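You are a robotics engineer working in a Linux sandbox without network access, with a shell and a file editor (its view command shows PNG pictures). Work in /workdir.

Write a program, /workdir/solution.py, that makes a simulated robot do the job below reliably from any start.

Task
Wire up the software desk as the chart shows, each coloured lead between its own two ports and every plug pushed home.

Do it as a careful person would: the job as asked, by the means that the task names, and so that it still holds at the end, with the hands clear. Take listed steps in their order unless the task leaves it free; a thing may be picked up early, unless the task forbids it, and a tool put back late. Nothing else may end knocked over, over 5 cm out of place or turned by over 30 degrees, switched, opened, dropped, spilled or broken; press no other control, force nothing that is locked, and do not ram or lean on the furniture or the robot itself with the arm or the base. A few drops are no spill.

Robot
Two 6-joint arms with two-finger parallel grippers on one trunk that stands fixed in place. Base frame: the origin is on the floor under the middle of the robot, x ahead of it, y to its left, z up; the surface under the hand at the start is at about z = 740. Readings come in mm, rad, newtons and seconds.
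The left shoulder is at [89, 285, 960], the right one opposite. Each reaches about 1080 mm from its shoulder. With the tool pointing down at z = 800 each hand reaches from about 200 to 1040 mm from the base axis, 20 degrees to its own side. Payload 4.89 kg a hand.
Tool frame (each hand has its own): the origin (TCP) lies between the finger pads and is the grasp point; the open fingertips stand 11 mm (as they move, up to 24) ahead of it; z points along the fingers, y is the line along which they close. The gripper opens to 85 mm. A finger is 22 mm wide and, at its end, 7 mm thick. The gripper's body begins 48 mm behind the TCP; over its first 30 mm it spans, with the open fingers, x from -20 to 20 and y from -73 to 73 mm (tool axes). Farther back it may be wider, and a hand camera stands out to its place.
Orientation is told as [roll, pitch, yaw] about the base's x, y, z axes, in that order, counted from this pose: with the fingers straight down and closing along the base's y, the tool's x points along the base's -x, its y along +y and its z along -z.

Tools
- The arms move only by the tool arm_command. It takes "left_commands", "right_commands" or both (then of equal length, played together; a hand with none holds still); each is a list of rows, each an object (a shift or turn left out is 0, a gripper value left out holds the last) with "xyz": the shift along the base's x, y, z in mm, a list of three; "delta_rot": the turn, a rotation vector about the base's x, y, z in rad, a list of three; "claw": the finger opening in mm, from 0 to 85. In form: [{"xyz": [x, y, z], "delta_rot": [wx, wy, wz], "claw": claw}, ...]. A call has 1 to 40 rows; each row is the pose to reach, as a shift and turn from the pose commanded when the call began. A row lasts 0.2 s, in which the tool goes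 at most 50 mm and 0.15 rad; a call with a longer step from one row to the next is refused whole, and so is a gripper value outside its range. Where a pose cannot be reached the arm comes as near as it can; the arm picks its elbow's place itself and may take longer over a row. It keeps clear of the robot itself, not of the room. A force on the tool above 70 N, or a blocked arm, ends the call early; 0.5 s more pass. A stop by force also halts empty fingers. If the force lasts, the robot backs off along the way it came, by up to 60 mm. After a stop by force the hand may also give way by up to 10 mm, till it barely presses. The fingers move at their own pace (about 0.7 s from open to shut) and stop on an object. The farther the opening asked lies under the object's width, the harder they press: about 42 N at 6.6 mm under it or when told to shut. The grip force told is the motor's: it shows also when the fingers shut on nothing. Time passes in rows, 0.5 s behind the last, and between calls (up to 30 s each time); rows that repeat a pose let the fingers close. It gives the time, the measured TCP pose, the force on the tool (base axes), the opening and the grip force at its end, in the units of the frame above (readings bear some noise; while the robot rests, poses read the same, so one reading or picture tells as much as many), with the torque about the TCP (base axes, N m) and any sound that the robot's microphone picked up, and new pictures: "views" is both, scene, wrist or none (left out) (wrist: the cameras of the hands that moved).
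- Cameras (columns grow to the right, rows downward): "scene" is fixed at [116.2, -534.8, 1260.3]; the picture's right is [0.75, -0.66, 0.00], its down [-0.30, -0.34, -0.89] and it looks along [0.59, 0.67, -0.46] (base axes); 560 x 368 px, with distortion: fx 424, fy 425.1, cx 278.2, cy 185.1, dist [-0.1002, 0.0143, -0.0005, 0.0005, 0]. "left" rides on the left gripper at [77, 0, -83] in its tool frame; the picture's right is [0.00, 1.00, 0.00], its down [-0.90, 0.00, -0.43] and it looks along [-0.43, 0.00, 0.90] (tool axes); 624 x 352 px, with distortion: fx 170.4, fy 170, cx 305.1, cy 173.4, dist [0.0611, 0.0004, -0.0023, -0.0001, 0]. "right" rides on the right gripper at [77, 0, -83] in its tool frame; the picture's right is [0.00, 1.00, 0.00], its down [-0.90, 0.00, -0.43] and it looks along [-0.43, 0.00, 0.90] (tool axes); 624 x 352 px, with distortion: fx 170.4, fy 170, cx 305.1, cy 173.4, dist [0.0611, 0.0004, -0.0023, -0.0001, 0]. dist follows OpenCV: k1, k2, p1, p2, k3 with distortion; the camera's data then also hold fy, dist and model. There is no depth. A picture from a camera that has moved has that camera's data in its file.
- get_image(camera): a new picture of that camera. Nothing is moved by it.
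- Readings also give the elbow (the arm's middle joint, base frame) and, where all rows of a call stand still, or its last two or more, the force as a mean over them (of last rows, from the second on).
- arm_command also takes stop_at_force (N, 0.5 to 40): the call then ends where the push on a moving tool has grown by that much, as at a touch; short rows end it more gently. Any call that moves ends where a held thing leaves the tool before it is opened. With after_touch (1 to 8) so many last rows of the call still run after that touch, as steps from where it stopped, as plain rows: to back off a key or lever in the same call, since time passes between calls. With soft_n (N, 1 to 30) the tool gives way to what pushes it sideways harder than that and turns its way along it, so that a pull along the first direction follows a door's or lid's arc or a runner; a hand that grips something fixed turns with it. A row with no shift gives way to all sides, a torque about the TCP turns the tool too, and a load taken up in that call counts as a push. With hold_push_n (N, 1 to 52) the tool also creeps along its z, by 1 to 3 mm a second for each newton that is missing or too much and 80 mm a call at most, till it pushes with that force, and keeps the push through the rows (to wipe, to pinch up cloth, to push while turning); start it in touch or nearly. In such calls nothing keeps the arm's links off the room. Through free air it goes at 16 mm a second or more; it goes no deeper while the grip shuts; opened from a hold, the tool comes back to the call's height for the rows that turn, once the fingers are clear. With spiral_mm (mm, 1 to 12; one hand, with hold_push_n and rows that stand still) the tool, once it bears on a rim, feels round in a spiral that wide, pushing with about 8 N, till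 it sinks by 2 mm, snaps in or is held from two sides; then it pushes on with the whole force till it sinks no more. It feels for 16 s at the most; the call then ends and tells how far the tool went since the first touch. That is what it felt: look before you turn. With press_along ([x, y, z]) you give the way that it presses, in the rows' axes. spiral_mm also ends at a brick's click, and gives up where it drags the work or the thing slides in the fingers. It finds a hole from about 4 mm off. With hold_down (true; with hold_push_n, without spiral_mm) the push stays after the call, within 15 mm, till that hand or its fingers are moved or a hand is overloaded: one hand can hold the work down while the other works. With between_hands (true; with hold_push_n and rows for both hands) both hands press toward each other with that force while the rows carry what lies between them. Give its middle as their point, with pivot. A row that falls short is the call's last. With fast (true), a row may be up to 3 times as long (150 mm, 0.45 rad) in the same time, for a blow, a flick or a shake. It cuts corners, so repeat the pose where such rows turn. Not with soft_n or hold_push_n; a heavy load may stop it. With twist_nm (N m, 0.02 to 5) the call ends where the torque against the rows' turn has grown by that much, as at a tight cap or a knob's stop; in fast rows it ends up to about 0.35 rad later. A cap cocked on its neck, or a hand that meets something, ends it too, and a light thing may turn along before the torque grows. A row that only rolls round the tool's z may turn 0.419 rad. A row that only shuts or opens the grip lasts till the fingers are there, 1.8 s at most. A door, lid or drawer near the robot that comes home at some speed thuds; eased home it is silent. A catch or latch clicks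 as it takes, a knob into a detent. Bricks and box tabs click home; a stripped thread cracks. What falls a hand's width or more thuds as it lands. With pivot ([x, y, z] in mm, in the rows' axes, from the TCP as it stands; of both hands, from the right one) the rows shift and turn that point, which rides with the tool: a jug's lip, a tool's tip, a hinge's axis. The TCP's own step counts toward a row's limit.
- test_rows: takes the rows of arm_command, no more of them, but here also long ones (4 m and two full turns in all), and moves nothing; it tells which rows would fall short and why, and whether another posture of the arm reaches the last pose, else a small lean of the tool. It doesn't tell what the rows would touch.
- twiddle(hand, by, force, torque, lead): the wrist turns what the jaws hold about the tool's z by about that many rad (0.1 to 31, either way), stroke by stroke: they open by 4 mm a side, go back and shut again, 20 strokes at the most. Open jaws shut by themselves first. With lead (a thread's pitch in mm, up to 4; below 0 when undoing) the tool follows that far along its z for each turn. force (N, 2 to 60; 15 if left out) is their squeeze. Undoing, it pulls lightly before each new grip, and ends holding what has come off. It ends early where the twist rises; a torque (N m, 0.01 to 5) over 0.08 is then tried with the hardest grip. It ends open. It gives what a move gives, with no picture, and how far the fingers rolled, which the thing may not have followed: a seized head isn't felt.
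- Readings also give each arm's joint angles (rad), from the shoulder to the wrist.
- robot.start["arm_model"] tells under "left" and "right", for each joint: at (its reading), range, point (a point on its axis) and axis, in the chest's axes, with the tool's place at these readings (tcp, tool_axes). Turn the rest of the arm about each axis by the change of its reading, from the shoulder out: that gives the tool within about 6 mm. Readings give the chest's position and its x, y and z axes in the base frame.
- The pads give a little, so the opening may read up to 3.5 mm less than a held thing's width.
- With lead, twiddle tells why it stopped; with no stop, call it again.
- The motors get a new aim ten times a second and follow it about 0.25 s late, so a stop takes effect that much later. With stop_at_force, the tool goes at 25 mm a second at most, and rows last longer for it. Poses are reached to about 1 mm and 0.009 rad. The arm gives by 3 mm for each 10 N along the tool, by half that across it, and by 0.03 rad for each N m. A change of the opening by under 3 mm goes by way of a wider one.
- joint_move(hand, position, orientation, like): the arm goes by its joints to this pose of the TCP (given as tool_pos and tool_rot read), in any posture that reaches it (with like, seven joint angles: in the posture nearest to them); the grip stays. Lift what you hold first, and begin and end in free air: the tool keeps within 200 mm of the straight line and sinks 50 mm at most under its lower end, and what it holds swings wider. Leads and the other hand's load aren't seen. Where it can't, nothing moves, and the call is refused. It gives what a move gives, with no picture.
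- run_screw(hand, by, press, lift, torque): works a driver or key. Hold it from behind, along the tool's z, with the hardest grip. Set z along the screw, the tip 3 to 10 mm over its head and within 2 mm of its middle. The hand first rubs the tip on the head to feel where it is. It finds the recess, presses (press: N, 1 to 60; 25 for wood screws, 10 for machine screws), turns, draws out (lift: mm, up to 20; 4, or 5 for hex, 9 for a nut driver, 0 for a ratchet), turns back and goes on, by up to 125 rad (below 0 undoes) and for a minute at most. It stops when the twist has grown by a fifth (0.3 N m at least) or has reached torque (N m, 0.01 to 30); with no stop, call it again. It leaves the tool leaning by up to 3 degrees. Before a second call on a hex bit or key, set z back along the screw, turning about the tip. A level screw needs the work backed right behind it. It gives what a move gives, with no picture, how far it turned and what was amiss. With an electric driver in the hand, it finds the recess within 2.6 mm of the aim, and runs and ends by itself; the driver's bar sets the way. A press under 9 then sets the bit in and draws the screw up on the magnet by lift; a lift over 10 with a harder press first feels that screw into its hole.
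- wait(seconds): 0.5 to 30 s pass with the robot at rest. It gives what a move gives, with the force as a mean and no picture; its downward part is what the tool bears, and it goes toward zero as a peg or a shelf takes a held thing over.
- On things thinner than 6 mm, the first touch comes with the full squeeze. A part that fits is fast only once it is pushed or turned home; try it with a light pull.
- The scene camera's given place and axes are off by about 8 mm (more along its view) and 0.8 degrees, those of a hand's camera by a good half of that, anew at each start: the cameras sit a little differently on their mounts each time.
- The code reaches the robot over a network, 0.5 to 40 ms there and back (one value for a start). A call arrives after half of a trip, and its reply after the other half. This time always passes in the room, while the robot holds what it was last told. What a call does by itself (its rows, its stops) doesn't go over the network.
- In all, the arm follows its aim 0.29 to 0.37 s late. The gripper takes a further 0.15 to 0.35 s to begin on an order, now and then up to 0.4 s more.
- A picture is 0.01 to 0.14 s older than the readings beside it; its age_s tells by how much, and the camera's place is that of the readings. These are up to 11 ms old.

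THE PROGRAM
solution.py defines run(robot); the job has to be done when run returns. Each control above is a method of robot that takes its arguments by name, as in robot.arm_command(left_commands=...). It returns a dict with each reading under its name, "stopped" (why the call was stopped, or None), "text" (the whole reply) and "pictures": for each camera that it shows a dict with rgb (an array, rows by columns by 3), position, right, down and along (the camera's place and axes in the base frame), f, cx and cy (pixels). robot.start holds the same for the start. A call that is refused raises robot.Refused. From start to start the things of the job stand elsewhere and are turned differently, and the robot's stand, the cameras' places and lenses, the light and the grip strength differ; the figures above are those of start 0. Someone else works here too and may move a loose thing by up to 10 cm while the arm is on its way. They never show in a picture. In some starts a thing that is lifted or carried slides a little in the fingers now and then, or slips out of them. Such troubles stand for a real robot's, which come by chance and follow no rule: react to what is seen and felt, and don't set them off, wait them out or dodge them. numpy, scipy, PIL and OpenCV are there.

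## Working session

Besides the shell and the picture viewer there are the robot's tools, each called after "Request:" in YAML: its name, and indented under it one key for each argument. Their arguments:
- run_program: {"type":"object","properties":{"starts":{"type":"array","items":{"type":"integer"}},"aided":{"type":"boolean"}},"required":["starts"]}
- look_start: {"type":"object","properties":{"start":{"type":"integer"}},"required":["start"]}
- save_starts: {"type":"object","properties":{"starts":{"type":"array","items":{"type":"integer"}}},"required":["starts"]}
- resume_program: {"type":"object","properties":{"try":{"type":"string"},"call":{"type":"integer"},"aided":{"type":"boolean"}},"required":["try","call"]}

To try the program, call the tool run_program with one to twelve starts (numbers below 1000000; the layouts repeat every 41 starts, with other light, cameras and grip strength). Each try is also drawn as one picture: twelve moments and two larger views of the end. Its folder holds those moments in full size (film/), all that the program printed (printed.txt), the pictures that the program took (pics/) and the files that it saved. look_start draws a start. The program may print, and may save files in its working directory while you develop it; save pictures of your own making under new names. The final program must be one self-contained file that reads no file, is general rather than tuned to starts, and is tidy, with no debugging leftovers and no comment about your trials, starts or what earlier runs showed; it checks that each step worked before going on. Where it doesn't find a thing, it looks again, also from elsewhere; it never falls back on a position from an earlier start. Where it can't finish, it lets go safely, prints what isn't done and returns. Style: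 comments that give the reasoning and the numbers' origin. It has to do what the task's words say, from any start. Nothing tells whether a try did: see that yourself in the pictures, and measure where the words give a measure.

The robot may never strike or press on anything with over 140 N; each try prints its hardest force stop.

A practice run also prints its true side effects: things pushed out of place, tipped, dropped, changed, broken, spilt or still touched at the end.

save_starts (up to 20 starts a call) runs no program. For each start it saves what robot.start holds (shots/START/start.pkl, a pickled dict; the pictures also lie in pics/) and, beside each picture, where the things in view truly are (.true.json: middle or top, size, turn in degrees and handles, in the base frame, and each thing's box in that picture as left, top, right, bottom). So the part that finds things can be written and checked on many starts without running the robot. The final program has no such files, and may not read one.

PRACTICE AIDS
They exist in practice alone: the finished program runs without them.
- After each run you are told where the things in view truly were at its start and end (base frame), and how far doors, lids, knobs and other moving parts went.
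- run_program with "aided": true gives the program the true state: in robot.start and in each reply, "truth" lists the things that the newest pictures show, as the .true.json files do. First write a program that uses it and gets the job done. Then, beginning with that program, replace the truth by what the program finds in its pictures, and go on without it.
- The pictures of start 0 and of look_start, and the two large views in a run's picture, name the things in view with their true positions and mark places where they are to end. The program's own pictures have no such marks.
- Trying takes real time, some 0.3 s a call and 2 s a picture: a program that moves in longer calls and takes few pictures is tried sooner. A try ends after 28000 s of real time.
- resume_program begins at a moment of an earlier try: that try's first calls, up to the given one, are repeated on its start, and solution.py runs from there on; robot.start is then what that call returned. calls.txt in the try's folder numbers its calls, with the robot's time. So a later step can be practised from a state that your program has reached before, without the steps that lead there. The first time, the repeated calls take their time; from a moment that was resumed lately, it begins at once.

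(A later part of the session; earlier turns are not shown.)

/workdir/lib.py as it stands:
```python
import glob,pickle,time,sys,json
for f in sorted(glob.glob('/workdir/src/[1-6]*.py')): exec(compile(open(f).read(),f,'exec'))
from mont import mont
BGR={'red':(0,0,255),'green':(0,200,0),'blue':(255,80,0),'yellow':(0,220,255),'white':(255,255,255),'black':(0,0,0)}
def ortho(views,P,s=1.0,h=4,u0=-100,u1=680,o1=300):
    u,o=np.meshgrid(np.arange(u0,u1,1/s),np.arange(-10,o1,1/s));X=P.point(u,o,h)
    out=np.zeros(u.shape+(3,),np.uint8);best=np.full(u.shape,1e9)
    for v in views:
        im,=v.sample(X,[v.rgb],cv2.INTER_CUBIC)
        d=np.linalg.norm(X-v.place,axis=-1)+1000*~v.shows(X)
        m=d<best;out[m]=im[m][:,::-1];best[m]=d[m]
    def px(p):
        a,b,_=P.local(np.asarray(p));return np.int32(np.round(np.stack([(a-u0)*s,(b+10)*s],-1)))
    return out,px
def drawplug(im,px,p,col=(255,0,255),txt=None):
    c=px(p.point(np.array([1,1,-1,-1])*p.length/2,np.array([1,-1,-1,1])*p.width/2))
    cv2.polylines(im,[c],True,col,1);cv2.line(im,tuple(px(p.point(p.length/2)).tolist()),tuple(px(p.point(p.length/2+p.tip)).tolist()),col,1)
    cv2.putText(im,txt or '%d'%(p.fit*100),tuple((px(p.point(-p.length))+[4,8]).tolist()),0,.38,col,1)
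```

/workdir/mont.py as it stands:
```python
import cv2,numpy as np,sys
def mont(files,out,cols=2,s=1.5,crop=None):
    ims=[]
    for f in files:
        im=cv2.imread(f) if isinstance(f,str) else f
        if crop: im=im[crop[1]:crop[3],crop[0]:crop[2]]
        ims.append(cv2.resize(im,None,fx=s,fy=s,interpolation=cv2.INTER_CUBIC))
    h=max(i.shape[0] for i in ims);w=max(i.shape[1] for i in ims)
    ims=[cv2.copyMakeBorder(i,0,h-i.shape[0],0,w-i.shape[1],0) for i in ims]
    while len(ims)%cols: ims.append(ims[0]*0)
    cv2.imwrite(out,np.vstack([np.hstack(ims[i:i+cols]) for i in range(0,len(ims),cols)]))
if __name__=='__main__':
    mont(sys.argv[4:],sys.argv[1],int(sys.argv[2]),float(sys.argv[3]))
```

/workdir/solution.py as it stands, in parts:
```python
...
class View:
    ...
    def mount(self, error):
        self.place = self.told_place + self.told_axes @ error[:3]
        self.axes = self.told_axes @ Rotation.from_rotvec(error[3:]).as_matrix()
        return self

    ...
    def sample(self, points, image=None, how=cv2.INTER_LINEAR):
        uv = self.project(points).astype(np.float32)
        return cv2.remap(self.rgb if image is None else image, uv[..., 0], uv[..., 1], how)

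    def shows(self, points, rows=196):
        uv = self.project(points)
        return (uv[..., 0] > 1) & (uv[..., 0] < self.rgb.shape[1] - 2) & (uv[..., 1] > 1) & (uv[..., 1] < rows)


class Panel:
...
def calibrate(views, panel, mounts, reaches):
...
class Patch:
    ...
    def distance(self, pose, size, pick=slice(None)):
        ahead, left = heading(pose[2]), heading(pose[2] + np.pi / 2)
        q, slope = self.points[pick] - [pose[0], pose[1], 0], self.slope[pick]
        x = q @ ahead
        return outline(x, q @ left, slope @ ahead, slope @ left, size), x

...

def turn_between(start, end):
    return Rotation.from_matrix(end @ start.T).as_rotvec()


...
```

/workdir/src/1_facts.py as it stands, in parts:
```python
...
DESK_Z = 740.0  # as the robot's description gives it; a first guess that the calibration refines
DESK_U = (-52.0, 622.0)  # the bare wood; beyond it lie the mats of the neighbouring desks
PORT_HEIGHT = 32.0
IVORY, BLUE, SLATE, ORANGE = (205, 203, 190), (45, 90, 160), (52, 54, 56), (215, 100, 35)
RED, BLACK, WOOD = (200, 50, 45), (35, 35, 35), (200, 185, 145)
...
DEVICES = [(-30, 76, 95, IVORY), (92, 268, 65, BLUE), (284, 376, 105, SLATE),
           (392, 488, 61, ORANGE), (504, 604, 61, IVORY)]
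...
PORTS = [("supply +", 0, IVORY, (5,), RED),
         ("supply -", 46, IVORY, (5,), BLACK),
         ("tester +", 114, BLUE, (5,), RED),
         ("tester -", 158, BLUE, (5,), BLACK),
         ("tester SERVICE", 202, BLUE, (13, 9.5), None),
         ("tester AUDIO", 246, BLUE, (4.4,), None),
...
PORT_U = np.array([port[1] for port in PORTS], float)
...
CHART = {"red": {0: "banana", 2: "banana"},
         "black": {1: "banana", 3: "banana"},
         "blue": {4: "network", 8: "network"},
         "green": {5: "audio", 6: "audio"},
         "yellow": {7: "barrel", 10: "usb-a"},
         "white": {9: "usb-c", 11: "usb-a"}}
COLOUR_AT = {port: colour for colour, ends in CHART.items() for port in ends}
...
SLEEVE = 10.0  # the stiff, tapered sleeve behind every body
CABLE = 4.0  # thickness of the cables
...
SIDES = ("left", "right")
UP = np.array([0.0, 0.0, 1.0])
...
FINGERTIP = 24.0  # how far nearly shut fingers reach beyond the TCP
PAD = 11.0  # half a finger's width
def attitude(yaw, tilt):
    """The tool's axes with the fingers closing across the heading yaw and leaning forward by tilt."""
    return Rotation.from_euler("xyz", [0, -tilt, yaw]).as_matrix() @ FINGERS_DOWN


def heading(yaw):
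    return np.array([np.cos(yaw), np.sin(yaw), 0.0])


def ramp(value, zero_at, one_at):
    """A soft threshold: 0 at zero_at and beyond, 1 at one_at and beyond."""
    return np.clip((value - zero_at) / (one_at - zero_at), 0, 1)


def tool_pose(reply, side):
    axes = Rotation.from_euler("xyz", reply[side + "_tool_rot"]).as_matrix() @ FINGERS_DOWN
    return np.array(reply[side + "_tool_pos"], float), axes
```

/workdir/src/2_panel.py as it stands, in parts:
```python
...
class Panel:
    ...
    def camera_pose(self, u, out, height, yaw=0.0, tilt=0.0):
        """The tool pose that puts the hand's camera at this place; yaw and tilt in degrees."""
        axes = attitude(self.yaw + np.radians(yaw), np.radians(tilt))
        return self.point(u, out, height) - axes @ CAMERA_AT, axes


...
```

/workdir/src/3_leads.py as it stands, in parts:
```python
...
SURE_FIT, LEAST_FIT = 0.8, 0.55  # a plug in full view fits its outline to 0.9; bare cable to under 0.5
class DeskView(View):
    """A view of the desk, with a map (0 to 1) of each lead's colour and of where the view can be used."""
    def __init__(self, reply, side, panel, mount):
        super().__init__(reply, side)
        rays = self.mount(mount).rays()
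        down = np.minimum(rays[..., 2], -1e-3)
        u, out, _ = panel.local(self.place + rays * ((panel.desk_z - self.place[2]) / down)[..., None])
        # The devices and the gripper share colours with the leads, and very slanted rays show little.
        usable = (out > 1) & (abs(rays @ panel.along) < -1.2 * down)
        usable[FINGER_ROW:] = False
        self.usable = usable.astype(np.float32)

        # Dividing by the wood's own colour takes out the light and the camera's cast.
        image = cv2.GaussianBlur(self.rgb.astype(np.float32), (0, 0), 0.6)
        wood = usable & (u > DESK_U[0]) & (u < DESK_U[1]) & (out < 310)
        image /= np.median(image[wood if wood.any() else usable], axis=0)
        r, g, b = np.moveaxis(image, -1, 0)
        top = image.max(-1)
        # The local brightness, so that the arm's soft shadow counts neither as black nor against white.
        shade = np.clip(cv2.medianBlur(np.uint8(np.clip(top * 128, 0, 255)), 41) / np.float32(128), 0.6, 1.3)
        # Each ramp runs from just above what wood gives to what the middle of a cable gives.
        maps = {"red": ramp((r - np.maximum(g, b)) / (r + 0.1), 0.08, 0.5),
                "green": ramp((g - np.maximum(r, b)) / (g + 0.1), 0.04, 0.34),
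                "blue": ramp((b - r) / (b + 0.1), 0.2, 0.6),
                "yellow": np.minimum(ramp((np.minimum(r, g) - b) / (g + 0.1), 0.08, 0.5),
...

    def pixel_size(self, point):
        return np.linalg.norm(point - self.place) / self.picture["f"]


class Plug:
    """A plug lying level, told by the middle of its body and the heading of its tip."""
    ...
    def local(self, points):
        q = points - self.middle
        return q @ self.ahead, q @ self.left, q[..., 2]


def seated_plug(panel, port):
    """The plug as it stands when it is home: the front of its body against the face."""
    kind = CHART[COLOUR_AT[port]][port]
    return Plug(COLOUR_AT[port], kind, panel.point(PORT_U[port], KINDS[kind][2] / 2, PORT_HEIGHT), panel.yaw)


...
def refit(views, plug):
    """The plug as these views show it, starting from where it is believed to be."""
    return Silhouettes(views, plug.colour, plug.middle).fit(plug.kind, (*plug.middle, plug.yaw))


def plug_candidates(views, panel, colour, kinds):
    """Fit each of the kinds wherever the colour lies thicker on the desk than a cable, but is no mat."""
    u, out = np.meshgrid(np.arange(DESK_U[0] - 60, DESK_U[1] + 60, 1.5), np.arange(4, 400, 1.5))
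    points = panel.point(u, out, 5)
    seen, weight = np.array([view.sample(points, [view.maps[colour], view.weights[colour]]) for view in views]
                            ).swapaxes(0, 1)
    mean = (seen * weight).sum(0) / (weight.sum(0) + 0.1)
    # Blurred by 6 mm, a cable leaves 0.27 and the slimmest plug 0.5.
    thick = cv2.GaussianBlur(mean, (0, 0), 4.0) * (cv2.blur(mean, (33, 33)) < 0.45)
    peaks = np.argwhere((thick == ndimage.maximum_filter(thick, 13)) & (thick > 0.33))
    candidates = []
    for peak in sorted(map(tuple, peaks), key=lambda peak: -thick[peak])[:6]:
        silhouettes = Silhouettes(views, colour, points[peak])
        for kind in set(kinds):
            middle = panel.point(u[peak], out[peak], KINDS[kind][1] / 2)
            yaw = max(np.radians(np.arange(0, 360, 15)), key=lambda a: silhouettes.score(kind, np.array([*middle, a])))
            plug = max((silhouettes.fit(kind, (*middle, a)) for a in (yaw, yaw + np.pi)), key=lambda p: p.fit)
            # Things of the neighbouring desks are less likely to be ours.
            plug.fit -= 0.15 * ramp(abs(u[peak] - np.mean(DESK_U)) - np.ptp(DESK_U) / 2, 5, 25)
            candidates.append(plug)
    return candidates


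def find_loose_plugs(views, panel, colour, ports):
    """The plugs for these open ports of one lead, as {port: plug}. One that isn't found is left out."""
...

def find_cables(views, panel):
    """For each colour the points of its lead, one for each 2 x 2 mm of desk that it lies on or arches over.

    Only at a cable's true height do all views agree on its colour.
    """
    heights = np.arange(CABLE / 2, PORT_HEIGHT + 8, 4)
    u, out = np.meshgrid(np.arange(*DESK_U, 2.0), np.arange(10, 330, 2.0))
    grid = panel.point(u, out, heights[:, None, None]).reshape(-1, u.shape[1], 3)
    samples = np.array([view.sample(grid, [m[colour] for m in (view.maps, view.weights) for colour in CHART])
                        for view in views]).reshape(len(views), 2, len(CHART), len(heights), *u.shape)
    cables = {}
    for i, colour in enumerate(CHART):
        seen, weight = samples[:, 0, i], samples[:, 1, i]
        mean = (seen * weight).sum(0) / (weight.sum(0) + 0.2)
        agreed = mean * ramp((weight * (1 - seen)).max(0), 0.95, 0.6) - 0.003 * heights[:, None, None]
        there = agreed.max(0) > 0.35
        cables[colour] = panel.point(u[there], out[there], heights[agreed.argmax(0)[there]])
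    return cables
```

```bash
cd /workdir && python - <<'E'
s=open('src/3_leads.py').read()
i=s.index('def find_cables')
s=s[:i]+'''def find_cables(views, panel):
    """For each colour the points of its lead, one for each 2 x 2 mm of desk that it lies on or arches over.

    A pixel of a lead is put at the height along its line of sight at which the other views agree best.
    Each part of the desk is taken from the nearest view.
    """
    heights = np.arange(CABLE / 2, PORT_HEIGHT + 6, 2.0)
    cables = {}
    for colour in CHART:
        cells = {}
        for view in views:
            rays = view.sight[(view.maps[colour] > 0.45) & view.wood]
            if not len(rays):
                continue
            points = view.place + rays[:, None] * ((panel.desk_z + heights - view.place[2]) / rays[:, 2:])[..., None]
            seen, weight = sample_all([other for other in views if other is not view] or views, points, colour)
            agreed = ((seen * weight).sum(0) + 0.1) / (weight.sum(0) + 0.3) - 0.004 * heights  # in doubt, low
            points = points[np.arange(len(points)), agreed.argmax(1)][agreed.max(1) > 0.25]
            nearest = np.min([np.where(other.shows(points), other.pixel_size(points), np.inf) for other in views], 0)
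            for point in points[view.pixel_size(points) < 1.03 * nearest]:
                cells[tuple(point[:2] // 2)] = point
        cables[colour] = np.reshape(list(cells.values()), (-1, 3))
    return cables


'''
s=s.replace('''        rays = self.mount(mount).rays()
''','''        self.sight = rays = self.mount(mount).rays()
''').replace('''        wood = usable & (u > DESK_U[0]) & (u < DESK_U[1]) & (out < 310)
        image /= np.median(image[wood if wood.any() else usable], axis=0)
''','''        image /= np.median(image[self.wood if self.wood.any() else usable], axis=0)
''').replace('''        self.usable = usable.astype(np.float32)
''','''        self.usable = usable.astype(np.float32)
        self.wood = usable & (u > DESK_U[0]) & (u < DESK_U[1]) & (out < DESK_OUT)
''').replace('''    def pixel_size(self, point):
        return np.linalg.norm(point - self.place) / self.picture["f"]
''','''    def pixel_size(self, points):
        return np.linalg.norm(points - self.place, axis=-1) / self.picture["f"]


def sample_all(views, points, colour):
    """The colour's map and its weight at a grid of points, each stacked over the views."""
    return np.array([view.sample(points, [view.maps[colour], view.weights[colour]]) for view in views]).swapaxes(0, 1)
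''').replace('''    seen, weight = np.array([view.sample(points, [view.maps[colour], view.weights[colour]]) for view in views]
                            ).swapaxes(0, 1)
''','''    seen, weight = sample_all(views, points, colour)
''')
open('src/3_leads.py','w').write(s)
s=open('src/1_facts.py').read()
s=s.replace('''PORT_HEIGHT = 32.0
''','''DESK_OUT = 320.0  # the desk's near edge
PORT_HEIGHT = 32.0
''')
open('src/1_facts.py','w').write(s)
E
cat > src/4_plan.py <<'E'
# ---------------------------------------------------------------------------------------------------
# Choosing a grasp and an order. Costs share one scale: 1 is a nuisance, TOW_ABOVE is worth extra work.
# ---------------------------------------------------------------------------------------------------
TOW_ABOVE = 12.0
IMPOSSIBLE = 100.0
DESK_GAP = 0.5  # left between the fingertips and the desk
ARM_BASE = {"left": np.array([60.0, 420.0]), "right": np.array([60.0, -420.0])}  # from the arm model


def beyond_gripper(points, pose, opening):
    """How far each point lies outside a box model of the gripper and its camera, and its tool coordinates.

    The widths are those of the robot's description, filled in from pictures of the fingers. The
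    model only widens away from the fingertips, so it also holds for the way in along the fingers.
    """
    x, y, z = ((points - pose[0]) @ pose[1]).T
    half_y = np.interp(z, [-68, -27, -10, 13, 14, FINGERTIP], [65, *(opening / 2 + np.array([32, 16, 13, 8, 7]))])
    half_x = np.interp(z, [-80, -78, -16, -14, 13, 14], [38, 20, 20, 13.5, 13.5, PAD])
    half_x = np.where((x > 0) & (z < -60), 97, half_x)
    return np.max([abs(x) - half_x, abs(y) - half_y, z - FINGERTIP], axis=0), x, y


def overreach(side, place, tilt):
    """How far a place lies beyond easy reach. The arm is straight at 923 mm, and 4 mm later per degree of lean."""
    return np.linalg.norm(place[:2] - ARM_BASE[side]) - 900 - 4 * np.degrees(tilt)


def fingers_on_desk(panel, spot, yaw, tilt):
    """The tool pose whose pads are centred on spot, with their lower corner just off the desk."""
    axes = attitude(yaw, tilt)
    z = panel.desk_z + DESK_GAP + FINGERTIP * np.cos(tilt) + PAD * np.sin(tilt)
    return spot - axes[:, 2] * (z - spot[2]) / np.cos(tilt), axes


class Grasp:
    """A way to take a plug from above.

    back is the way from the body's front to the pads' middle. The fingers lean by tilt, and do so
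    again at the port, so that the plug is level there. They may come down turned by swivel against
    the plug, which they then turn into line as they shut.
    """

    def __init__(self, back, tilt, swivel, opening):
        self.back, self.tilt, self.swivel, self.opening = back, tilt, swivel, opening
        self.cost = IMPOSSIBLE

    def spot(self, plug):
        return plug.point(plug.length / 2 - self.back)

    def pose(self, panel, plug):
        return fingers_on_desk(panel, self.spot(plug), plug.yaw + self.swivel, self.tilt)

    def home_pose(self, panel, plug, port, held_at):
        """The tool pose at which the plug is home in the port, if it was grasped with the TCP at held_at."""
        q = self.spot(plug) - held_at
        ahead = self.back + q @ heading(plug.yaw + self.swivel)
        return panel.port(port) - ahead * panel.inward - q[2] * UP, attitude(panel.yaw, self.tilt)


class Obstacles:
    """What the gripper must keep clear of: devices and seated plugs for certain, cables if it can."""

    def __init__(self, panel, seated, cables):
        self.panel, self.cables = panel, cables
        faces = [panel.point(*np.ix_(np.linspace(left, right, 25), [0], np.linspace(0, top, 14))).reshape(-1, 3)
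                 for left, right, top, _ in DEVICES]
        plugs = [plug.point(*np.ix_(np.linspace(plug.length / 2, -plug.length / 2 - SLEEVE, 8),
                                    np.array([-0.5, 0.5]) * plug.width, np.array([-0.5, 0.5]) * plug.height)
                            ).reshape(-1, 3) for plug in (seated_plug(panel, port) for port in seated)]
        self.solids = np.concatenate(faces + plugs)

    def solids_near(self, place):
        return self.solids[np.linalg.norm(self.solids[:, :2] - place[:2], axis=1) < 125]

    def cables_near(self, plug):
        """The cable points round a plug, without the plug itself and the start of its own cable."""
        along, across, _ = plug.local(self.cables[plug.colour])
        own = (abs(across) < plug.width / 2 + 6) & (along < plug.length / 2 + plug.tip + 5)
        points = np.concatenate([c[~own] if colour == plug.colour else c for colour, c in self.cables.items()])
        return points[np.linalg.norm(points - plug.middle, axis=1) < 70]

    @staticmethod
    def solid_cost(solids, pose, opening):
        """Poses are reached to 1 mm or so; a touch of 8 N from above would knock a seated plug out."""
        gap = beyond_gripper(solids, pose, opening)[0].min(initial=np.inf)
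        return IMPOSSIBLE if gap < 2 else 3 * np.exp((2 - gap) / 3)

    def cable_cost(self, cables, pose, opening):
        """A point stands for about 1 mm of cable, so a cable along the whole pad makes some 25 points.

        Between the fingers it would be taken along, under them it keeps them off the desk, and one
        in the air is just bent aside, which matters only close behind its plug.
        """
        outside, x, y = beyond_gripper(cables, pose, opening)
        _, out, height = self.panel.local(cables)
        between = ramp(abs(y), opening / 2 + 2, opening / 2 - 1) * ramp(abs(x), PAD + 4, PAD)
        touched = ramp(outside, 3, 0) * np.where(height < 10, 0.3, 0.1 + 0.5 * ramp(out, 75, 50))
        return np.sum(np.maximum(0.8 * between, touched))


def best_grasp(obstacles, plug, port, side):
    """Of a few hundred ways to take the plug the one that is safest both on the desk and at the port."""
    panel, cables = obstacles.panel, obstacles.cables_near(plug)
    solids, port_solids = obstacles.solids_near(plug.middle), obstacles.solids_near(panel.port(port))
    best = Grasp(16.5, np.radians(10), 0.0, plug.width + 10)
    # At 16.5 mm the pads stay 5.5 mm short of the face when the plug is home.
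    for back, tilt in product(np.arange(16.5, plug.length + 1, 3.0), np.radians([0, 5, 10, 15, 21])):
        # The length over which the pads' leaning lower edge reaches under the middle of the body.
        reaches_under = (plug.height / 2 - 0.5 - DESK_GAP) / max(np.tan(tilt), 0.01)
        contact = min(back + PAD, plug.length) - max(back - PAD, back + PAD - reaches_under)
        grasp = Grasp(back, tilt, 0.0, plug.width)
        place = grasp.pose(panel, plug)[0]
        home = grasp.home_pose(panel, plug, port, place)
        cost = (0.25 * (2 * PAD - contact) + obstacles.solid_cost(port_solids, home, plug.width)
                + 0.4 * max(0, overreach(side, place, tilt), overreach(side, home[0], tilt)))
        if contact < 9 or cost >= best.cost:
            continue
        for swivel, play in product(np.radians([0, 10, -10, 20, -20]), (6, 10, 14)):
            grasp = Grasp(back, tilt, swivel, plug.width + play + 2 * PAD * np.tan(abs(swivel)))
            pose = grasp.pose(panel, plug)
            grasp.cost = cost + 0.15 * abs(np.degrees(swivel)) + {6: 1.5, 10: 0, 14: 0.3}[play]
            if grasp.cost < best.cost:
                grasp.cost += (obstacles.solid_cost(solids, pose, grasp.opening)
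                               + obstacles.cable_cost(cables, pose, grasp.opening))
                best = min(best, grasp, key=lambda g: g.cost)
    return best


def hindrance(panel, loose, first, later):
    """The cost that seating the plug for port first is expected to add to the plug for port later."""
    u, out, _ = panel.local(loose[later].middle)
    sideways = u - PORT_U[first]
    # A seated plug stands out by 42 mm with its sleeve, at a height where the gripper is 2 x 27 mm wide.
    cost = 25 * ramp(abs(sideways), 42, 30) * ramp(out, 68, 48)
    other, = set(CHART[COLOUR_AT[first]]) - {first}
    if later == other:
        # The other end stays where it is but swings round, which is awkward close to the devices.
        # Carrying one end past the other would twist the lead.
        way = abs(panel.local(loose[first].middle)[0] - PORT_U[first])
        return cost + 2 * ramp(out, 70, 40) * ramp(way, 0, 100) + 4 * ramp(sideways * np.sign(later - first), 35, 0)
    # The cable leaves the port straight and bends toward the middle between its two ends, which it
    # reaches about 215 mm out; its other end is either in its port or still loose.
    ends = [PORT_U[other]] + ([panel.local(loose[other].middle)[0]] if other in loose else [])
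    misses = [sideways - (end - PORT_U[first]) / 2 * ramp(out, 35, 215) for end in ends]
    return cost + 8 * np.mean([np.exp(-0.5 * (miss / 15) ** 2) for miss in misses])


def next_port(panel, loose, costs_now):
    """The port to begin with in the order that lets the plugs hinder each other least."""
    hinders = {(a, b): hindrance(panel, loose, a, b) for a, b in permutations(loose, 2)}

    def beginning_with(port, ports):
        return sum(hinders[port, other] for other in ports - {port}) + cheapest(ports - {port})

    @lru_cache(maxsize=None)
    def cheapest(ports):
        return min((beginning_with(port, ports) for port in ports), default=0.0)

    # A plug that is awkward now may be freed by moving the others, so it waits if it can.
    return min(costs_now, key=lambda port: costs_now[port] + beginning_with(port, frozenset(loose)))


def follow_cable(plug, points, length=150, step=6.0):
    """Places along the plug's cable and the heading toward the plug at each, from the end of the sleeve on."""
    place, yaw, trail = plug.point(-plug.length / 2 - SLEEVE), plug.yaw, []
    unseen = 0
    while len(trail) * step < length and unseen < 5:  # up to 30 mm may lie hidden under other leads
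        q = points - place
        back, aside = -q @ heading(yaw), q @ heading(yaw + np.pi / 2)
        ahead = (back > step / 2) & (back < 2.5 * step) & (abs(aside) < 3 + 0.5 * back) & (abs(q[:, 2]) < 15)
        unseen = 0 if ahead.sum() > 2 else unseen + 1
        if not unseen:
            yaw -= np.arctan2(aside[ahead].mean(), back[ahead].mean())
        place = place - step * heading(yaw)
        trail.append((place, yaw, not unseen))
    return [(place, yaw) for place, yaw, seen in trail if seen]


def plan_tow(obstacles, plug, port, side):
    """Where to pinch the cable of a plug that can't be grasped, and where to pull it so that it can.

    Returns the tool poses of both, or None. The plug trails after the fingers at a fixed distance.
    """
    panel, opening = obstacles.panel, CABLE + 10
    others = np.concatenate([points for colour, points in obstacles.cables.items() if colour != plug.colour])
    pinches = []
    for spot, yaw in follow_cable(plug, obstacles.cables[plug.colour])[2:]:
        pose = fingers_on_desk(panel, spot, yaw, 0.0)
        cost = (obstacles.solid_cost(obstacles.solids_near(spot), pose, opening)
                + obstacles.cable_cost(others, pose, opening) + 0.03 * np.linalg.norm(spot - plug.middle))
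        pinches.append((cost, spot, yaw, pose))
    cost, spot, yaw, pinch = min(pinches, key=lambda p: p[0], default=(IMPOSSIBLE,) + (None,) * 3)
    if cost > 2 * TOW_ABOVE:
        return None
    without = Obstacles(panel, [], {**obstacles.cables, plug.colour: np.zeros((0, 3))})
    without.solids = obstacles.solids
    tows = []
    for way, turn in product((30, 50, 75, 100), np.radians(np.arange(-90, 91, 22.5))):
        goal = spot - way * heading(yaw + turn)
        line = (plug.middle - goal)[:2]
        towed_yaw = np.arctan2(line[1], line[0])
        towed = Plug(plug.colour, plug.kind, goal + np.linalg.norm(plug.middle - spot) * heading(towed_yaw), towed_yaw)
        pose = fingers_on_desk(panel, goal, towed_yaw, 0.0)
        u, out, _ = panel.local(np.array([goal, towed.middle]))
        if DESK_U[0] < u.min() and u.max() < DESK_U[1] and out.max() < DESK_OUT - 30:
            cost = (best_grasp(without, towed, port, side).cost + 0.03 * way
                    + obstacles.solid_cost(obstacles.solids_near(goal), pose, opening))
            tows.append((cost, pose))
    cost, goal = min(tows, key=lambda tow: tow[0], default=(IMPOSSIBLE, None))
    return (pinch, goal) if cost < IMPOSSIBLE else None


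E
cat > src/5_robot.py <<'E'
# ---------------------------------------------------------------------------------------------------
# Moving the hands. A pose is a pair: the TCP's place and the tool's axes.
# ---------------------------------------------------------------------------------------------------
def turn_between(start, end):
    return Rotation.from_matrix(end @ start.T).as_rotvec()


def turned(axes, turn):
    return Rotation.from_rotvec(turn).as_matrix() @ axes


def shifted(pose, shift):
    return pose[0] + shift, pose[1]


def withdrawn(pose, way):
    """The pose drawn back along the fingers."""
    return shifted(pose, -way * pose[1][:, 2])


class Hand:
    """One hand's readings and its aim: the pose last commanded, from which a call's rows count."""

    def __init__(self, side, reply):
        self.side = side
        self.read(reply)
        self.aim = self.pose

    def read(self, reply):
        self.pose = tool_pose(reply, self.side)
        self.place, self.width = self.pose[0], reply[self.side + "_width"]

    def path(self, poses, step):
        """The way through the poses, cut into rows well inside the limits of 50 mm and 0.15 rad."""
        path = [self.aim]
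        for goal, goal_axes in poses:
            place, axes = path[-1]
            turn = turn_between(axes, goal_axes)
            count = int(np.ceil(max(np.linalg.norm(goal - place) / step, np.linalg.norm(turn) / 0.12, 1)))
            path += [(place + k / count * (goal - place), turned(axes, k / count * turn)) for k in range(1, count + 1)]
        return path[1:]

    def row(self, pose):
        return {"xyz": (pose[0] - self.aim[0]).tolist(), "delta_rot": turn_between(self.aim[1], pose[1]).tolist()}

    def aim_at(self, goal, trust):
        """Take goal as the aim, moved toward the measured pose by the share trust."""
        self.aim = goal[0] + trust * (self.place - goal[0]), turned(goal[1], trust * turn_between(goal[1], self.pose[1]))


class Robot:
    """Moves by absolute poses, and keeps what the microphone picks up."""

    def __init__(self, robot):
        self.robot, self.reply, self.heard = robot, robot.start, []
        self.hands = {side: Hand(side, robot.start) for side in SIDES}

    def command(self, **arguments):
        self.reply = self.robot.arm_command(**arguments)
        for line in re.findall(r"heard:(.*)", self.reply["text"]):
            self.heard += re.findall(r"snap|pop", line)
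        for hand in self.hands.values():
            hand.read(self.reply)

    def move(self, ways, claw=None, step=40.0, trust=0.4, **options):
        """Take each hand of ways ({hand: poses}) through its poses. True if all of them got there.

        claw is an opening for the first hand. The commanded pose is never told, so in free air the
        aim is drawn toward the readings by the share trust, which keeps it from drifting.
        """
        paths = {hand: hand.path(poses, step) for hand, poses in ways.items()}
        count = max(map(len, paths.values())) + 1  # one row at rest, for the arm's lag
        for first in range(0, count, 40):
            parts = {hand: [path[min(k, len(path) - 1)] for k in range(first, min(first + 40, count))]
                     for hand, path in paths.items()}
            rows = {hand.side + "_commands": [hand.row(pose) for pose in part] for hand, part in parts.items()}
            if claw is not None:
                next(iter(rows.values()))[0]["claw"] = float(claw)
            self.command(**rows, **options)
            short = any(np.linalg.norm(hand.place - part[-1][0]) > 6 for hand, part in parts.items())
            failed = short or bool(self.reply["stopped"])
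            for hand, part in parts.items():
                hand.aim_at(part[-1], 1.0 if failed else trust)
            if failed:
                return False
        return True

    def settle(self, hand, pose, free_along, within):
        """Correct the 1 or 2 mm that friction in the joints leaves, except along the way that comes next."""
        for _ in range(3):
            error = pose[0] - hand.place
            if np.linalg.norm(error - (error @ free_along) * free_along) < within:
                break
            hand.aim = hand.place, hand.aim[1]
            self.move({hand: [pose]}, trust=0.0, stop_at_force=GENTLE)

    def grip(self, hand, opening):
        self.command(**{hand.side + "_commands": [{"claw": float(opening)}, {}, {}]})

    def push(self, hand, direction, spiral):
        """Press along direction, feeling round for the hole. True if a plug was heard to snap home."""
        before = len(self.heard)
        self.command(**{hand.side + "_commands": [{}] * 3}, hold_push_n=PUSH, spiral_mm=spiral,
                     press_along=direction.tolist())
        hand.aim = hand.pose
        return self.heard[before:][-1:] == ["snap"]


E
cat > src/6_job.py <<'E'
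# ---------------------------------------------------------------------------------------------------
# The job
# ---------------------------------------------------------------------------------------------------
TRAVEL_HEIGHT = 155.0  # of the TCP; the fingertips then clear the tallest device by 25 mm
HOVER = 50.0  # from this far above its grasp a plug is in full view of the hand's camera
CARRY_LIFT = 28.0  # above the ports, so that a carried plug passes over the seated ones
MOST_TRIES, MOST_TOWS = 7, 3  # for each plug

# Camera places (u, out, height, yaw, tilt) of the left and the right hand.
# For the calibration the ports are seen from near, from both sides and from above.
CALIBRATION = [((130, 170, 170, 0, 25), (450, 170, 170, 0, 25)),
               ((150, 160, 130, 30, 40), (470, 160, 130, 30, 40)),
               ((110, 160, 130, -30, 40), (430, 160, 130, -30, 40)),
               ((130, 120, 190, 0, 5), (450, 120, 190, 0, 5))]
# Cables run mostly toward the devices, so views side by side tell their heights.
SURVEY = [((40, 110, 255), (370, 150, 255)), ((210, 150, 255), (540, 110, 255))]
# If a plug is missing: closer, from farther out and from the desk's ends.
SEARCH = [((150, 80, 200), (440, 80, 200)), ((150, 280, 255), (440, 280, 255)), ((-10, 200, 220), (600, 200, 220))]
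PARKED = {"left": (-30, 260, 330), "right": (620, 260, 330)}


class Job:
    def __init__(self, robot):
        self.robot = Robot(robot)
        self.hands = list(self.robot.hands.values())
        self.panel = self.mounts = None
        self.seated = set()  # ports whose plug was heard to snap home and has been seen there since
        self.tries = dict.fromkeys(COLOUR_AT, 0)
        self.tows = dict.fromkeys(COLOUR_AT, 0)

    # ----- looking -----

    def look(self, poses, **options):
        """Take both hands to their poses and return the reply with their pictures."""
        self.robot.move({hand: [pose] for hand, pose in zip(self.hands, poses)}, views="wrist", **options)
        return self.robot.reply

    def desk_views(self, stations):
        replies = [self.look([self.panel.camera_pose(*place) for place in station]) for station in stations]
        return [DeskView(reply, side, self.panel, self.mounts[side]) for reply in replies for side in SIDES]

    def find_devices(self):
        """Find the panel and calibrate the cameras, from another place if the first gives no sure answer."""
        for x, y in ((660, 0), (600, 100), (700, -100), (560, 0)):
            reply = self.look([(np.array([x, y + aside, DESK_Z + 190]), attitude(0, np.radians(35)))
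                               for aside in (170, -170)])
            views = [View(reply, side) for side in SIDES]
            panel, score = max(map(find_panel, views), key=lambda found: found[1])
            if score < 0.55:  # the devices give 0.7 or more
                continue
            panel, mounts, _, _ = calibrate(views, panel, dict.fromkeys(SIDES, np.zeros(6)), (14,))
            for station in CALIBRATION:
                reply = self.look([panel.camera_pose(*place) for place in station])
                views += [View(reply, side) for side in SIDES]
            self.panel, self.mounts, count, miss = calibrate(views, panel, mounts, (14, 6, 3))
            if count >= 10 and miss < 0.35:  # a good fit has about 25 sightings a camera and misses by 0.15 px
                return True
        self.panel = None
        return False

    def in_port(self, views, port):
        """The plug as it stands in this port, or None if it isn't there."""
        home = seated_plug(self.panel, port)
        plug = refit(views, home)
        along, across, up = home.local(plug.middle)
        return plug if plug.fit > LEAST_FIT and abs(across) < 4 and abs(up) < 6 and -home.tip < along < 6 else None

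    def survey(self):
        """Look at the desk, check the seated plugs, and return the obstacles and the loose plugs by port."""
        views = self.desk_views(SURVEY)
        self.seated = {port for port in self.seated if self.in_port(views, port)}
        for stations in ([], SEARCH):
            views += self.desk_views(stations)
            loose = {}
            for colour, ends in CHART.items():
                ports = [port for port in ends if port not in self.seated]
                loose.update(find_loose_plugs(views, self.panel, colour, ports) if ports else {})
            if len(loose) + len(self.seated) == len(PORTS):
                break
        return Obstacles(self.panel, self.seated, find_cables(views, self.panel)), loose

    # ----- moving one hand -----

    def approach(self, hand, pose, opening):
        """Bring the hand over a pose while the other makes room; returns its view from there, or None."""
        other, = (h for h in self.hands if h is not hand)
        hover = withdrawn(pose, HOVER)
        above = shifted(hover, (self.panel.desk_z + TRAVEL_HEIGHT - hover[0][2]) * UP)
        if not (self.robot.move({hand: [above], other: [self.panel.camera_pose(*PARKED[other.side])]}, claw=opening)
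                and self.robot.move({hand: [hover]}, step=20, views="wrist")):
            return None
        return DeskView(self.robot.reply, hand.side, self.panel, self.mounts[hand.side])

    def take(self, hand, pose, width, slack):
        """Go down to the pose and shut the fingers. True if they hold something of this width.

        Fingertips that land on a cable stop up to 4 mm high; slack is how much of that will do.
        """
        robot, near = self.robot, withdrawn(pose, 14)
        if not robot.move({hand: [near]}, step=5, stop_at_force=GENTLE):
            return False
        robot.settle(hand, near, UP, 0.8)
        robot.move({hand: [pose]}, step=2.5, trust=0.0, stop_at_force=GENTLE)
        if hand.place[2] - pose[0][2] > slack:
            return False
        robot.grip(hand, 0)
        return abs(hand.width - width) < 1.5

    def leave(self, hand, opening):
        """Open the fingers just enough and draw them out along their length, then up to travel height."""
        self.robot.grip(hand, opening)
        clear = withdrawn(hand.aim, 45)
        self.robot.move({hand: [clear]}, step=15)
        self.robot.move({hand: [shifted(clear, max(0, self.panel.desk_z + TRAVEL_HEIGHT - clear[0][2]) * UP)]})

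    def carry(self, hand, plug, poses):
        """Move with a held plug, stopping if its lead catches. True if it got there still in the fingers."""
        arrived = self.robot.move({hand: poses}, stop_at_force=GENTLE)
        return arrived and self.holds(hand, plug)

    @staticmethod
    def holds(hand, plug):
        return abs(hand.width - plug.width) < 2

    # ----- the steps of the work -----

    def connect(self, hand, obstacles, plug, port, grasp):
        """Take a loose plug and push it home in its port. Returns what went wrong, or None."""
        panel = self.panel
        view = self.approach(hand, grasp.pose(panel, plug), grasp.opening)
        if view is None:
            return "the hand did not get over it"
        seen = refit([view], plug)
        if seen.fit < min(SURE_FIT, plug.fit) - 0.25 or np.linalg.norm((seen.middle - plug.middle)[:2]) > 5:
            return "it no longer lay where it was seen"
        plug = seen if seen.fit > plug.fit - 0.1 else plug
        if not self.take(hand, grasp.pose(panel, plug), plug.width, plug.height / 2):
            return "the fingers did not close on it"

        held = hand.pose
        home = grasp.home_pose(panel, plug, port, hand.place)
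        ready = shifted(home, -(plug.tip + 5) * panel.inward)
        over = shifted(ready, CARRY_LIFT * UP - 12 * panel.inward)
        lifted = withdrawn(held, over[0][2] - held[0][2])
        turned_in = lifted[0] - max(0, panel.local(over[0])[1] + 10 - panel.local(lifted[0])[1]) * panel.inward, home[1]
        way = [withdrawn(held, 4), lifted, turned_in, over]
        if not self.carry(hand, plug, way):
            trouble = "its lead caught on the way"
        elif self.insert(hand, plug, ready):
            self.seated.add(port)
            return None
        else:
            trouble = "it did not snap home"
            self.robot.move({hand: [ready, over]}, step=15)
        if not self.holds(hand, plug):
            return "it slipped from the fingers"
        # Back where it lay it can be seen and grasped afresh.
        self.robot.move({hand: [lifted]}, stop_at_force=2 * GENTLE)
        self.robot.move({hand: [withdrawn(held, 1)]}, step=5, stop_at_force=GENTLE)
        return trouble

    def insert(self, hand, plug, ready):
        """Push the held plug home from the pose ready; a wider spiral finds the hole if it has slid in the fingers."""
        robot, inward = self.robot, self.panel.inward
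        if not self.carry(hand, plug, [shifted(ready, -6 * inward), ready]):
            return False
        for spiral in (4, 9):
            robot.settle(hand, ready, inward, 0.5)
            if robot.push(hand, inward, spiral):
                return True
            if not self.holds(hand, plug):
                return False
            robot.move({hand: [shifted(hand.pose, ((ready[0] - hand.place) @ inward) * inward), ready]}, step=5)
        return False

    def tow(self, hand, pinch, goal):
        """Pinch a cable and draw it to the goal, low over the desk, so that its plug slides into the open."""
        if self.approach(hand, pinch, CABLE + 10) is None or not self.take(hand, pinch, CABLE, 1.5):
            return "the fingers did not close on its cable"
        self.robot.move({hand: [withdrawn(pinch, 5), withdrawn(goal, 5), withdrawn(goal, 1)]}, stop_at_force=GENTLE)
        return None

    def work_on_one(self, obstacles, loose):
        """Choose a loose plug and either connect it or, if it can't be grasped, tow it into the open."""
        sides = {port: min(SIDES, key=lambda side: max(overreach(side, place, 0)
                                                       for place in (plug.middle, self.panel.port(port))))
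                 for port, plug in loose.items()}
        grasps = {port: best_grasp(obstacles, plug, port, sides[port])
                  for port, plug in loose.items() if self.tries[port] < MOST_TRIES}
        port = next_port(self.panel, loose, {
            port: min(grasp.cost, TOW_ABOVE + 3) + 3 * self.tries[port] + 20 * max(0, SURE_FIT - loose[port].fit)
            for port, grasp in grasps.items()})
        plug, grasp, hand = loose[port], grasps[port], self.robot.hands[sides[port]]
        # A grasp that has failed twice is worse than it looks.
        awkward = grasp.cost > TOW_ABOVE or self.tries[port] >= 2 + 2 * self.tows[port]
        tow = plan_tow(obstacles, plug, port, hand.side) if awkward and self.tows[port] < MOST_TOWS else None
        if tow:
            self.tows[port] += 1
            trouble = self.tow(hand, *tow)
        elif grasp.cost < IMPOSSIBLE:
            trouble = self.connect(hand, obstacles, plug, port, grasp)
        else:
            trouble = "there is no room to grasp it"
        self.leave(hand, max(hand.width, plug.width) + 8)
        if trouble:
            self.tries[port] += 1
            print(f"The {plug.colour} plug for {PORTS[port][0]}: {trouble}.")

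    def wire_up(self):
        if not self.find_devices():
            print("The devices were not found.")
            return
        for _ in range(5 * len(PORTS)):
            obstacles, loose = self.survey()
            if all(self.tries[port] >= MOST_TRIES for port in loose):
                break
            self.work_on_one(obstacles, loose)

    def finish(self):
        if self.panel:
            self.look([self.panel.camera_pose(*PARKED[side]) for side in SIDES])
        missing = [f"{COLOUR_AT[port]} to {PORTS[port][0]}" for port in sorted(set(COLOUR_AT) - self.seated)]
        print("Not done: " + ", ".join(missing) + "." if missing else "All twelve plugs are home.")


def run(robot):
    job = Job(robot)
    job.wire_up()
    job.finish()
E
python - <<'E'
s=open('/workdir/src/5_robot.py').read()
s=s.replace('''def turn_between''','''GENTLE = 5.0  # ends a guarded move: ten times the force's noise, and less than pulls a plug out
PUSH = 20.0  # a plug takes about 10 N to go home


def turn_between''',1)
open('/workdir/src/5_robot.py','w').write(s)
E
cat > dev.py <<'E'


# ================= DEV ONLY =================
import pickle, time, traceback
class _Spy:
    def __init__(s, robot):
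        s.r=robot; s.start=robot.start; s.Refused=robot.Refused; s.log=[]; s.n=0
    def arm_command(s, **a):
        r=s.r.arm_command(**a); s.n+=1
        q={k:v for k,v in r.items() if k not in('pictures','truth')}
        q['pictures']={c:{**p,'rgb':cv2.imencode('.png',np.asarray(p['rgb']))[1]} for c,p in r['pictures'].items()}
        q['args']=a; q['n']=s.n; s.log.append(q)
        ex=[l for l in r['text'].split('\n') if l.startswith(('heard','stopped','the left tool','the right tool','row ')) or 'short' in l]
        ex=[l.replace('; the commanded pose is now the measured one','').replace('it sank and bears again, or is held from two sides','sank') for l in ex]
        if ex: print('     #%d'%s.n,' | '.join(ex)[:260])
        return r
def _wrap(cls,name,after):
    f=getattr(cls,name)
    def g(self,*a,**k):
        r=f(self,*a,**k); after(self,r,*a,**k); return r
    setattr(cls,name,g)
def _loc(j,p): return '(%d,%d,%d)'%tuple(np.round(j.panel.local(p)))
_rounds=[]
def _sv(j,r):
    _rounds.append((j.robot.robot.n,set(j.seated)))
    print('#%d t=%d seated'%(j.robot.robot.n,j.robot.reply['clock']),sorted(j.seated),'loose',' '.join('%d:%.2f'%(k,p.fit) for k,p in r[1].items()))
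_wrap(Job,'survey',_sv)
_c=Job.connect
def _connect(j,hand,ob,plug,port,g):
    print('  connect',port,plug.colour,hand.side,_loc(j,plug.middle),'yaw %d | back %.1f tilt %d sw %d open %d cost %.1f'%(np.degrees(plug.yaw),g.back,round(np.degrees(g.tilt)),round(np.degrees(g.swivel)),g.opening,g.cost))
    return _c(j,hand,ob,plug,port,g)
Job.connect=_connect
_wrap(Job,'take',lambda j,r,h,pose,w,s:print('    take #%d'%j.robot.robot.n,r,'off',np.round(h.place-pose[0],1),'w',h.width,'F',j.robot.reply[h.side+'_wrist_force']))
_wrap(Job,'tow',lambda j,r,h,a,b:print('  TOW',_loc(j,a[0]),_loc(j,b[0]),r))
_wrap(Job,'insert',lambda j,r,h,plug,ready:print('    insert #%d'%j.robot.robot.n,r,'past home',np.round(h.place-ready[0]-(plug.tip+5)*j.panel.inward,1),'w',h.width))
_wrap(Job,'find_devices',lambda j,r:print('panel',j.panel.pose.round(3) if j.panel else None))
_run=run
def run(robot):
    spy=_Spy(robot); jobs=[]
    init=Job.__init__
    def keep(self,r): init(self,r); jobs.append(self)
    Job.__init__=keep
    t=time.time()
    try: _run(spy)
    except Exception: print(traceback.format_exc())
    finally:
        Job.__init__=init
        j=jobs[0]
        print('SUMMARY seated %d tries %s tows %s pops %d clock %d real %d cpu %d'%(len(j.seated),{k:v for k,v in j.tries.items() if v},{k:v for k,v in j.tows.items() if v},j.robot.heard.count('pop'),j.robot.reply['clock'],time.time()-t,time.process_time()))
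        pickle.dump((spy.log,j.panel.pose if j.panel else None,j.mounts,_rounds),open('log.pkl','wb'))
E
cat > build.sh <<'E'
#!/bin/sh
cd /workdir; cat src/[1-6]*.py > solution.py; [ "$1" = final ] || cat dev.py $1 >> solution.py; python -m py_compile solution.py && wc -l solution.py
E
chmod +x build.sh; ./build.sh
cat > t2.py <<'E'
exec(open('lib.py').read())
for st in (2,3):
    log,pose,m=pickle.load(open(f'runs/006_start{st}/log.pkl','rb'))
    P=Panel(*pose)
    vs=[DeskView(r,s,P,m[s]) for r in log[-2:] for s in SIDES]
    loose={}
    for c in CHART: loose.update(find_loose_plugs(vs,P,c,list(CHART[c])))
    t=time.time();ob=Obstacles(P,[],find_cables(vs,P));t1=time.time()
    G={k:best_grasp(ob,p,k,'left' if p.middle[1]+P.port(k)[1]>0 else 'right') for k,p in loose.items()};t2=time.time()
    for k,g in G.items(): print(k,np.round(P.local(loose[k].middle)),round(np.degrees(loose[k].yaw)),g.back,round(np.degrees(g.tilt)),round(np.degrees(g.swivel)),round(g.opening),round(g.cost,1))
    print(next_port(P,loose,{k:g.cost for k,g in G.items()}));t3=time.time()
    r=plan_tow(ob,loose[9],9,'right');print([np.round(P.local(p[0])) for p in r],np.round([t1-t,t2-t1,t3-t2,time.time()-t3],2))
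E
python t2.py
```

```text
1099 solution.py
0 [95. 49.  5.] 16 22.5 10 0 20 0.5
2 [137.  37.   5.] 16 19.5 10 0 20 0.5
1 [  5. 156.   3.] 25 19.5 10 0 20 0.5
3 [ 46. 138.   4.] 25 19.5 10 0 20 0.4
4 [319.  55.   5.] -16 16.5 10 0 24 1.6
8 [360.  70.   6.] -19 16.5 10 0 24 2.2
5 [200. 101.   4.] 14 16.5 10 0 19 2.1
6 [242.  92.   5.] 9 16.5 10 0 19 2.3
7 [532. 146.   5.] 10 19.5 10 0 20 2.1
10 [575. 137.   4.] 10 19.5 5 0 26 2.3
9 [296. 168.   6.] -23 22.5 0 0 18 25.1
11 [341. 179.   5.] -20 16.5 15 0 26 7.9
0
[array([260., 261.,  24.]), array([306., 279.,  24.])] [0.23 0.27 0.1  0.8 ]
0 [145. 133.   5.] 3 22.5 10 0 20 0.5
2 [189. 131.   5.] 2 28.5 10 0 16 10.7
1 [ 3. 78.  5.] 20 22.5 10 0 20 0.5
3 [44. 62.  5.] 20 19.5 10 0 20 0.5
4 [314. 134.   5.] 14 28.5 0 0 24 5.9
8 [355. 131.   6.] 8 28.5 5 0 24 4.8
5 [194.  50.   5.] -23 16.5 10 0 19 1.9
6 [234.  69.   5.] -25 19.5 10 0 19 2.5
7 [510.  83.   5.] -29 19.5 10 0 20 1.1
10 [548. 104.   4.] -30 19.5 5 0 26 1.2
9 [433. 162.   5.] -22 19.5 5 0 22 2.2
11 [474. 163.   5.] -20 22.5 0 0 22 9.0
10
[array([418., 199.,  24.]), array([391., 187.,  24.])] [0.28 0.51 0.09 0.74]
```

```bash
cd /workdir && wc -l src/*.py dev.py
```

```text
   92 src/1_facts.py
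  190 src/2_panel.py
  214 src/3_leads.py
  212 src/4_plan.py
  112 src/5_robot.py
  229 src/6_job.py
   50 dev.py
 1099 total
```

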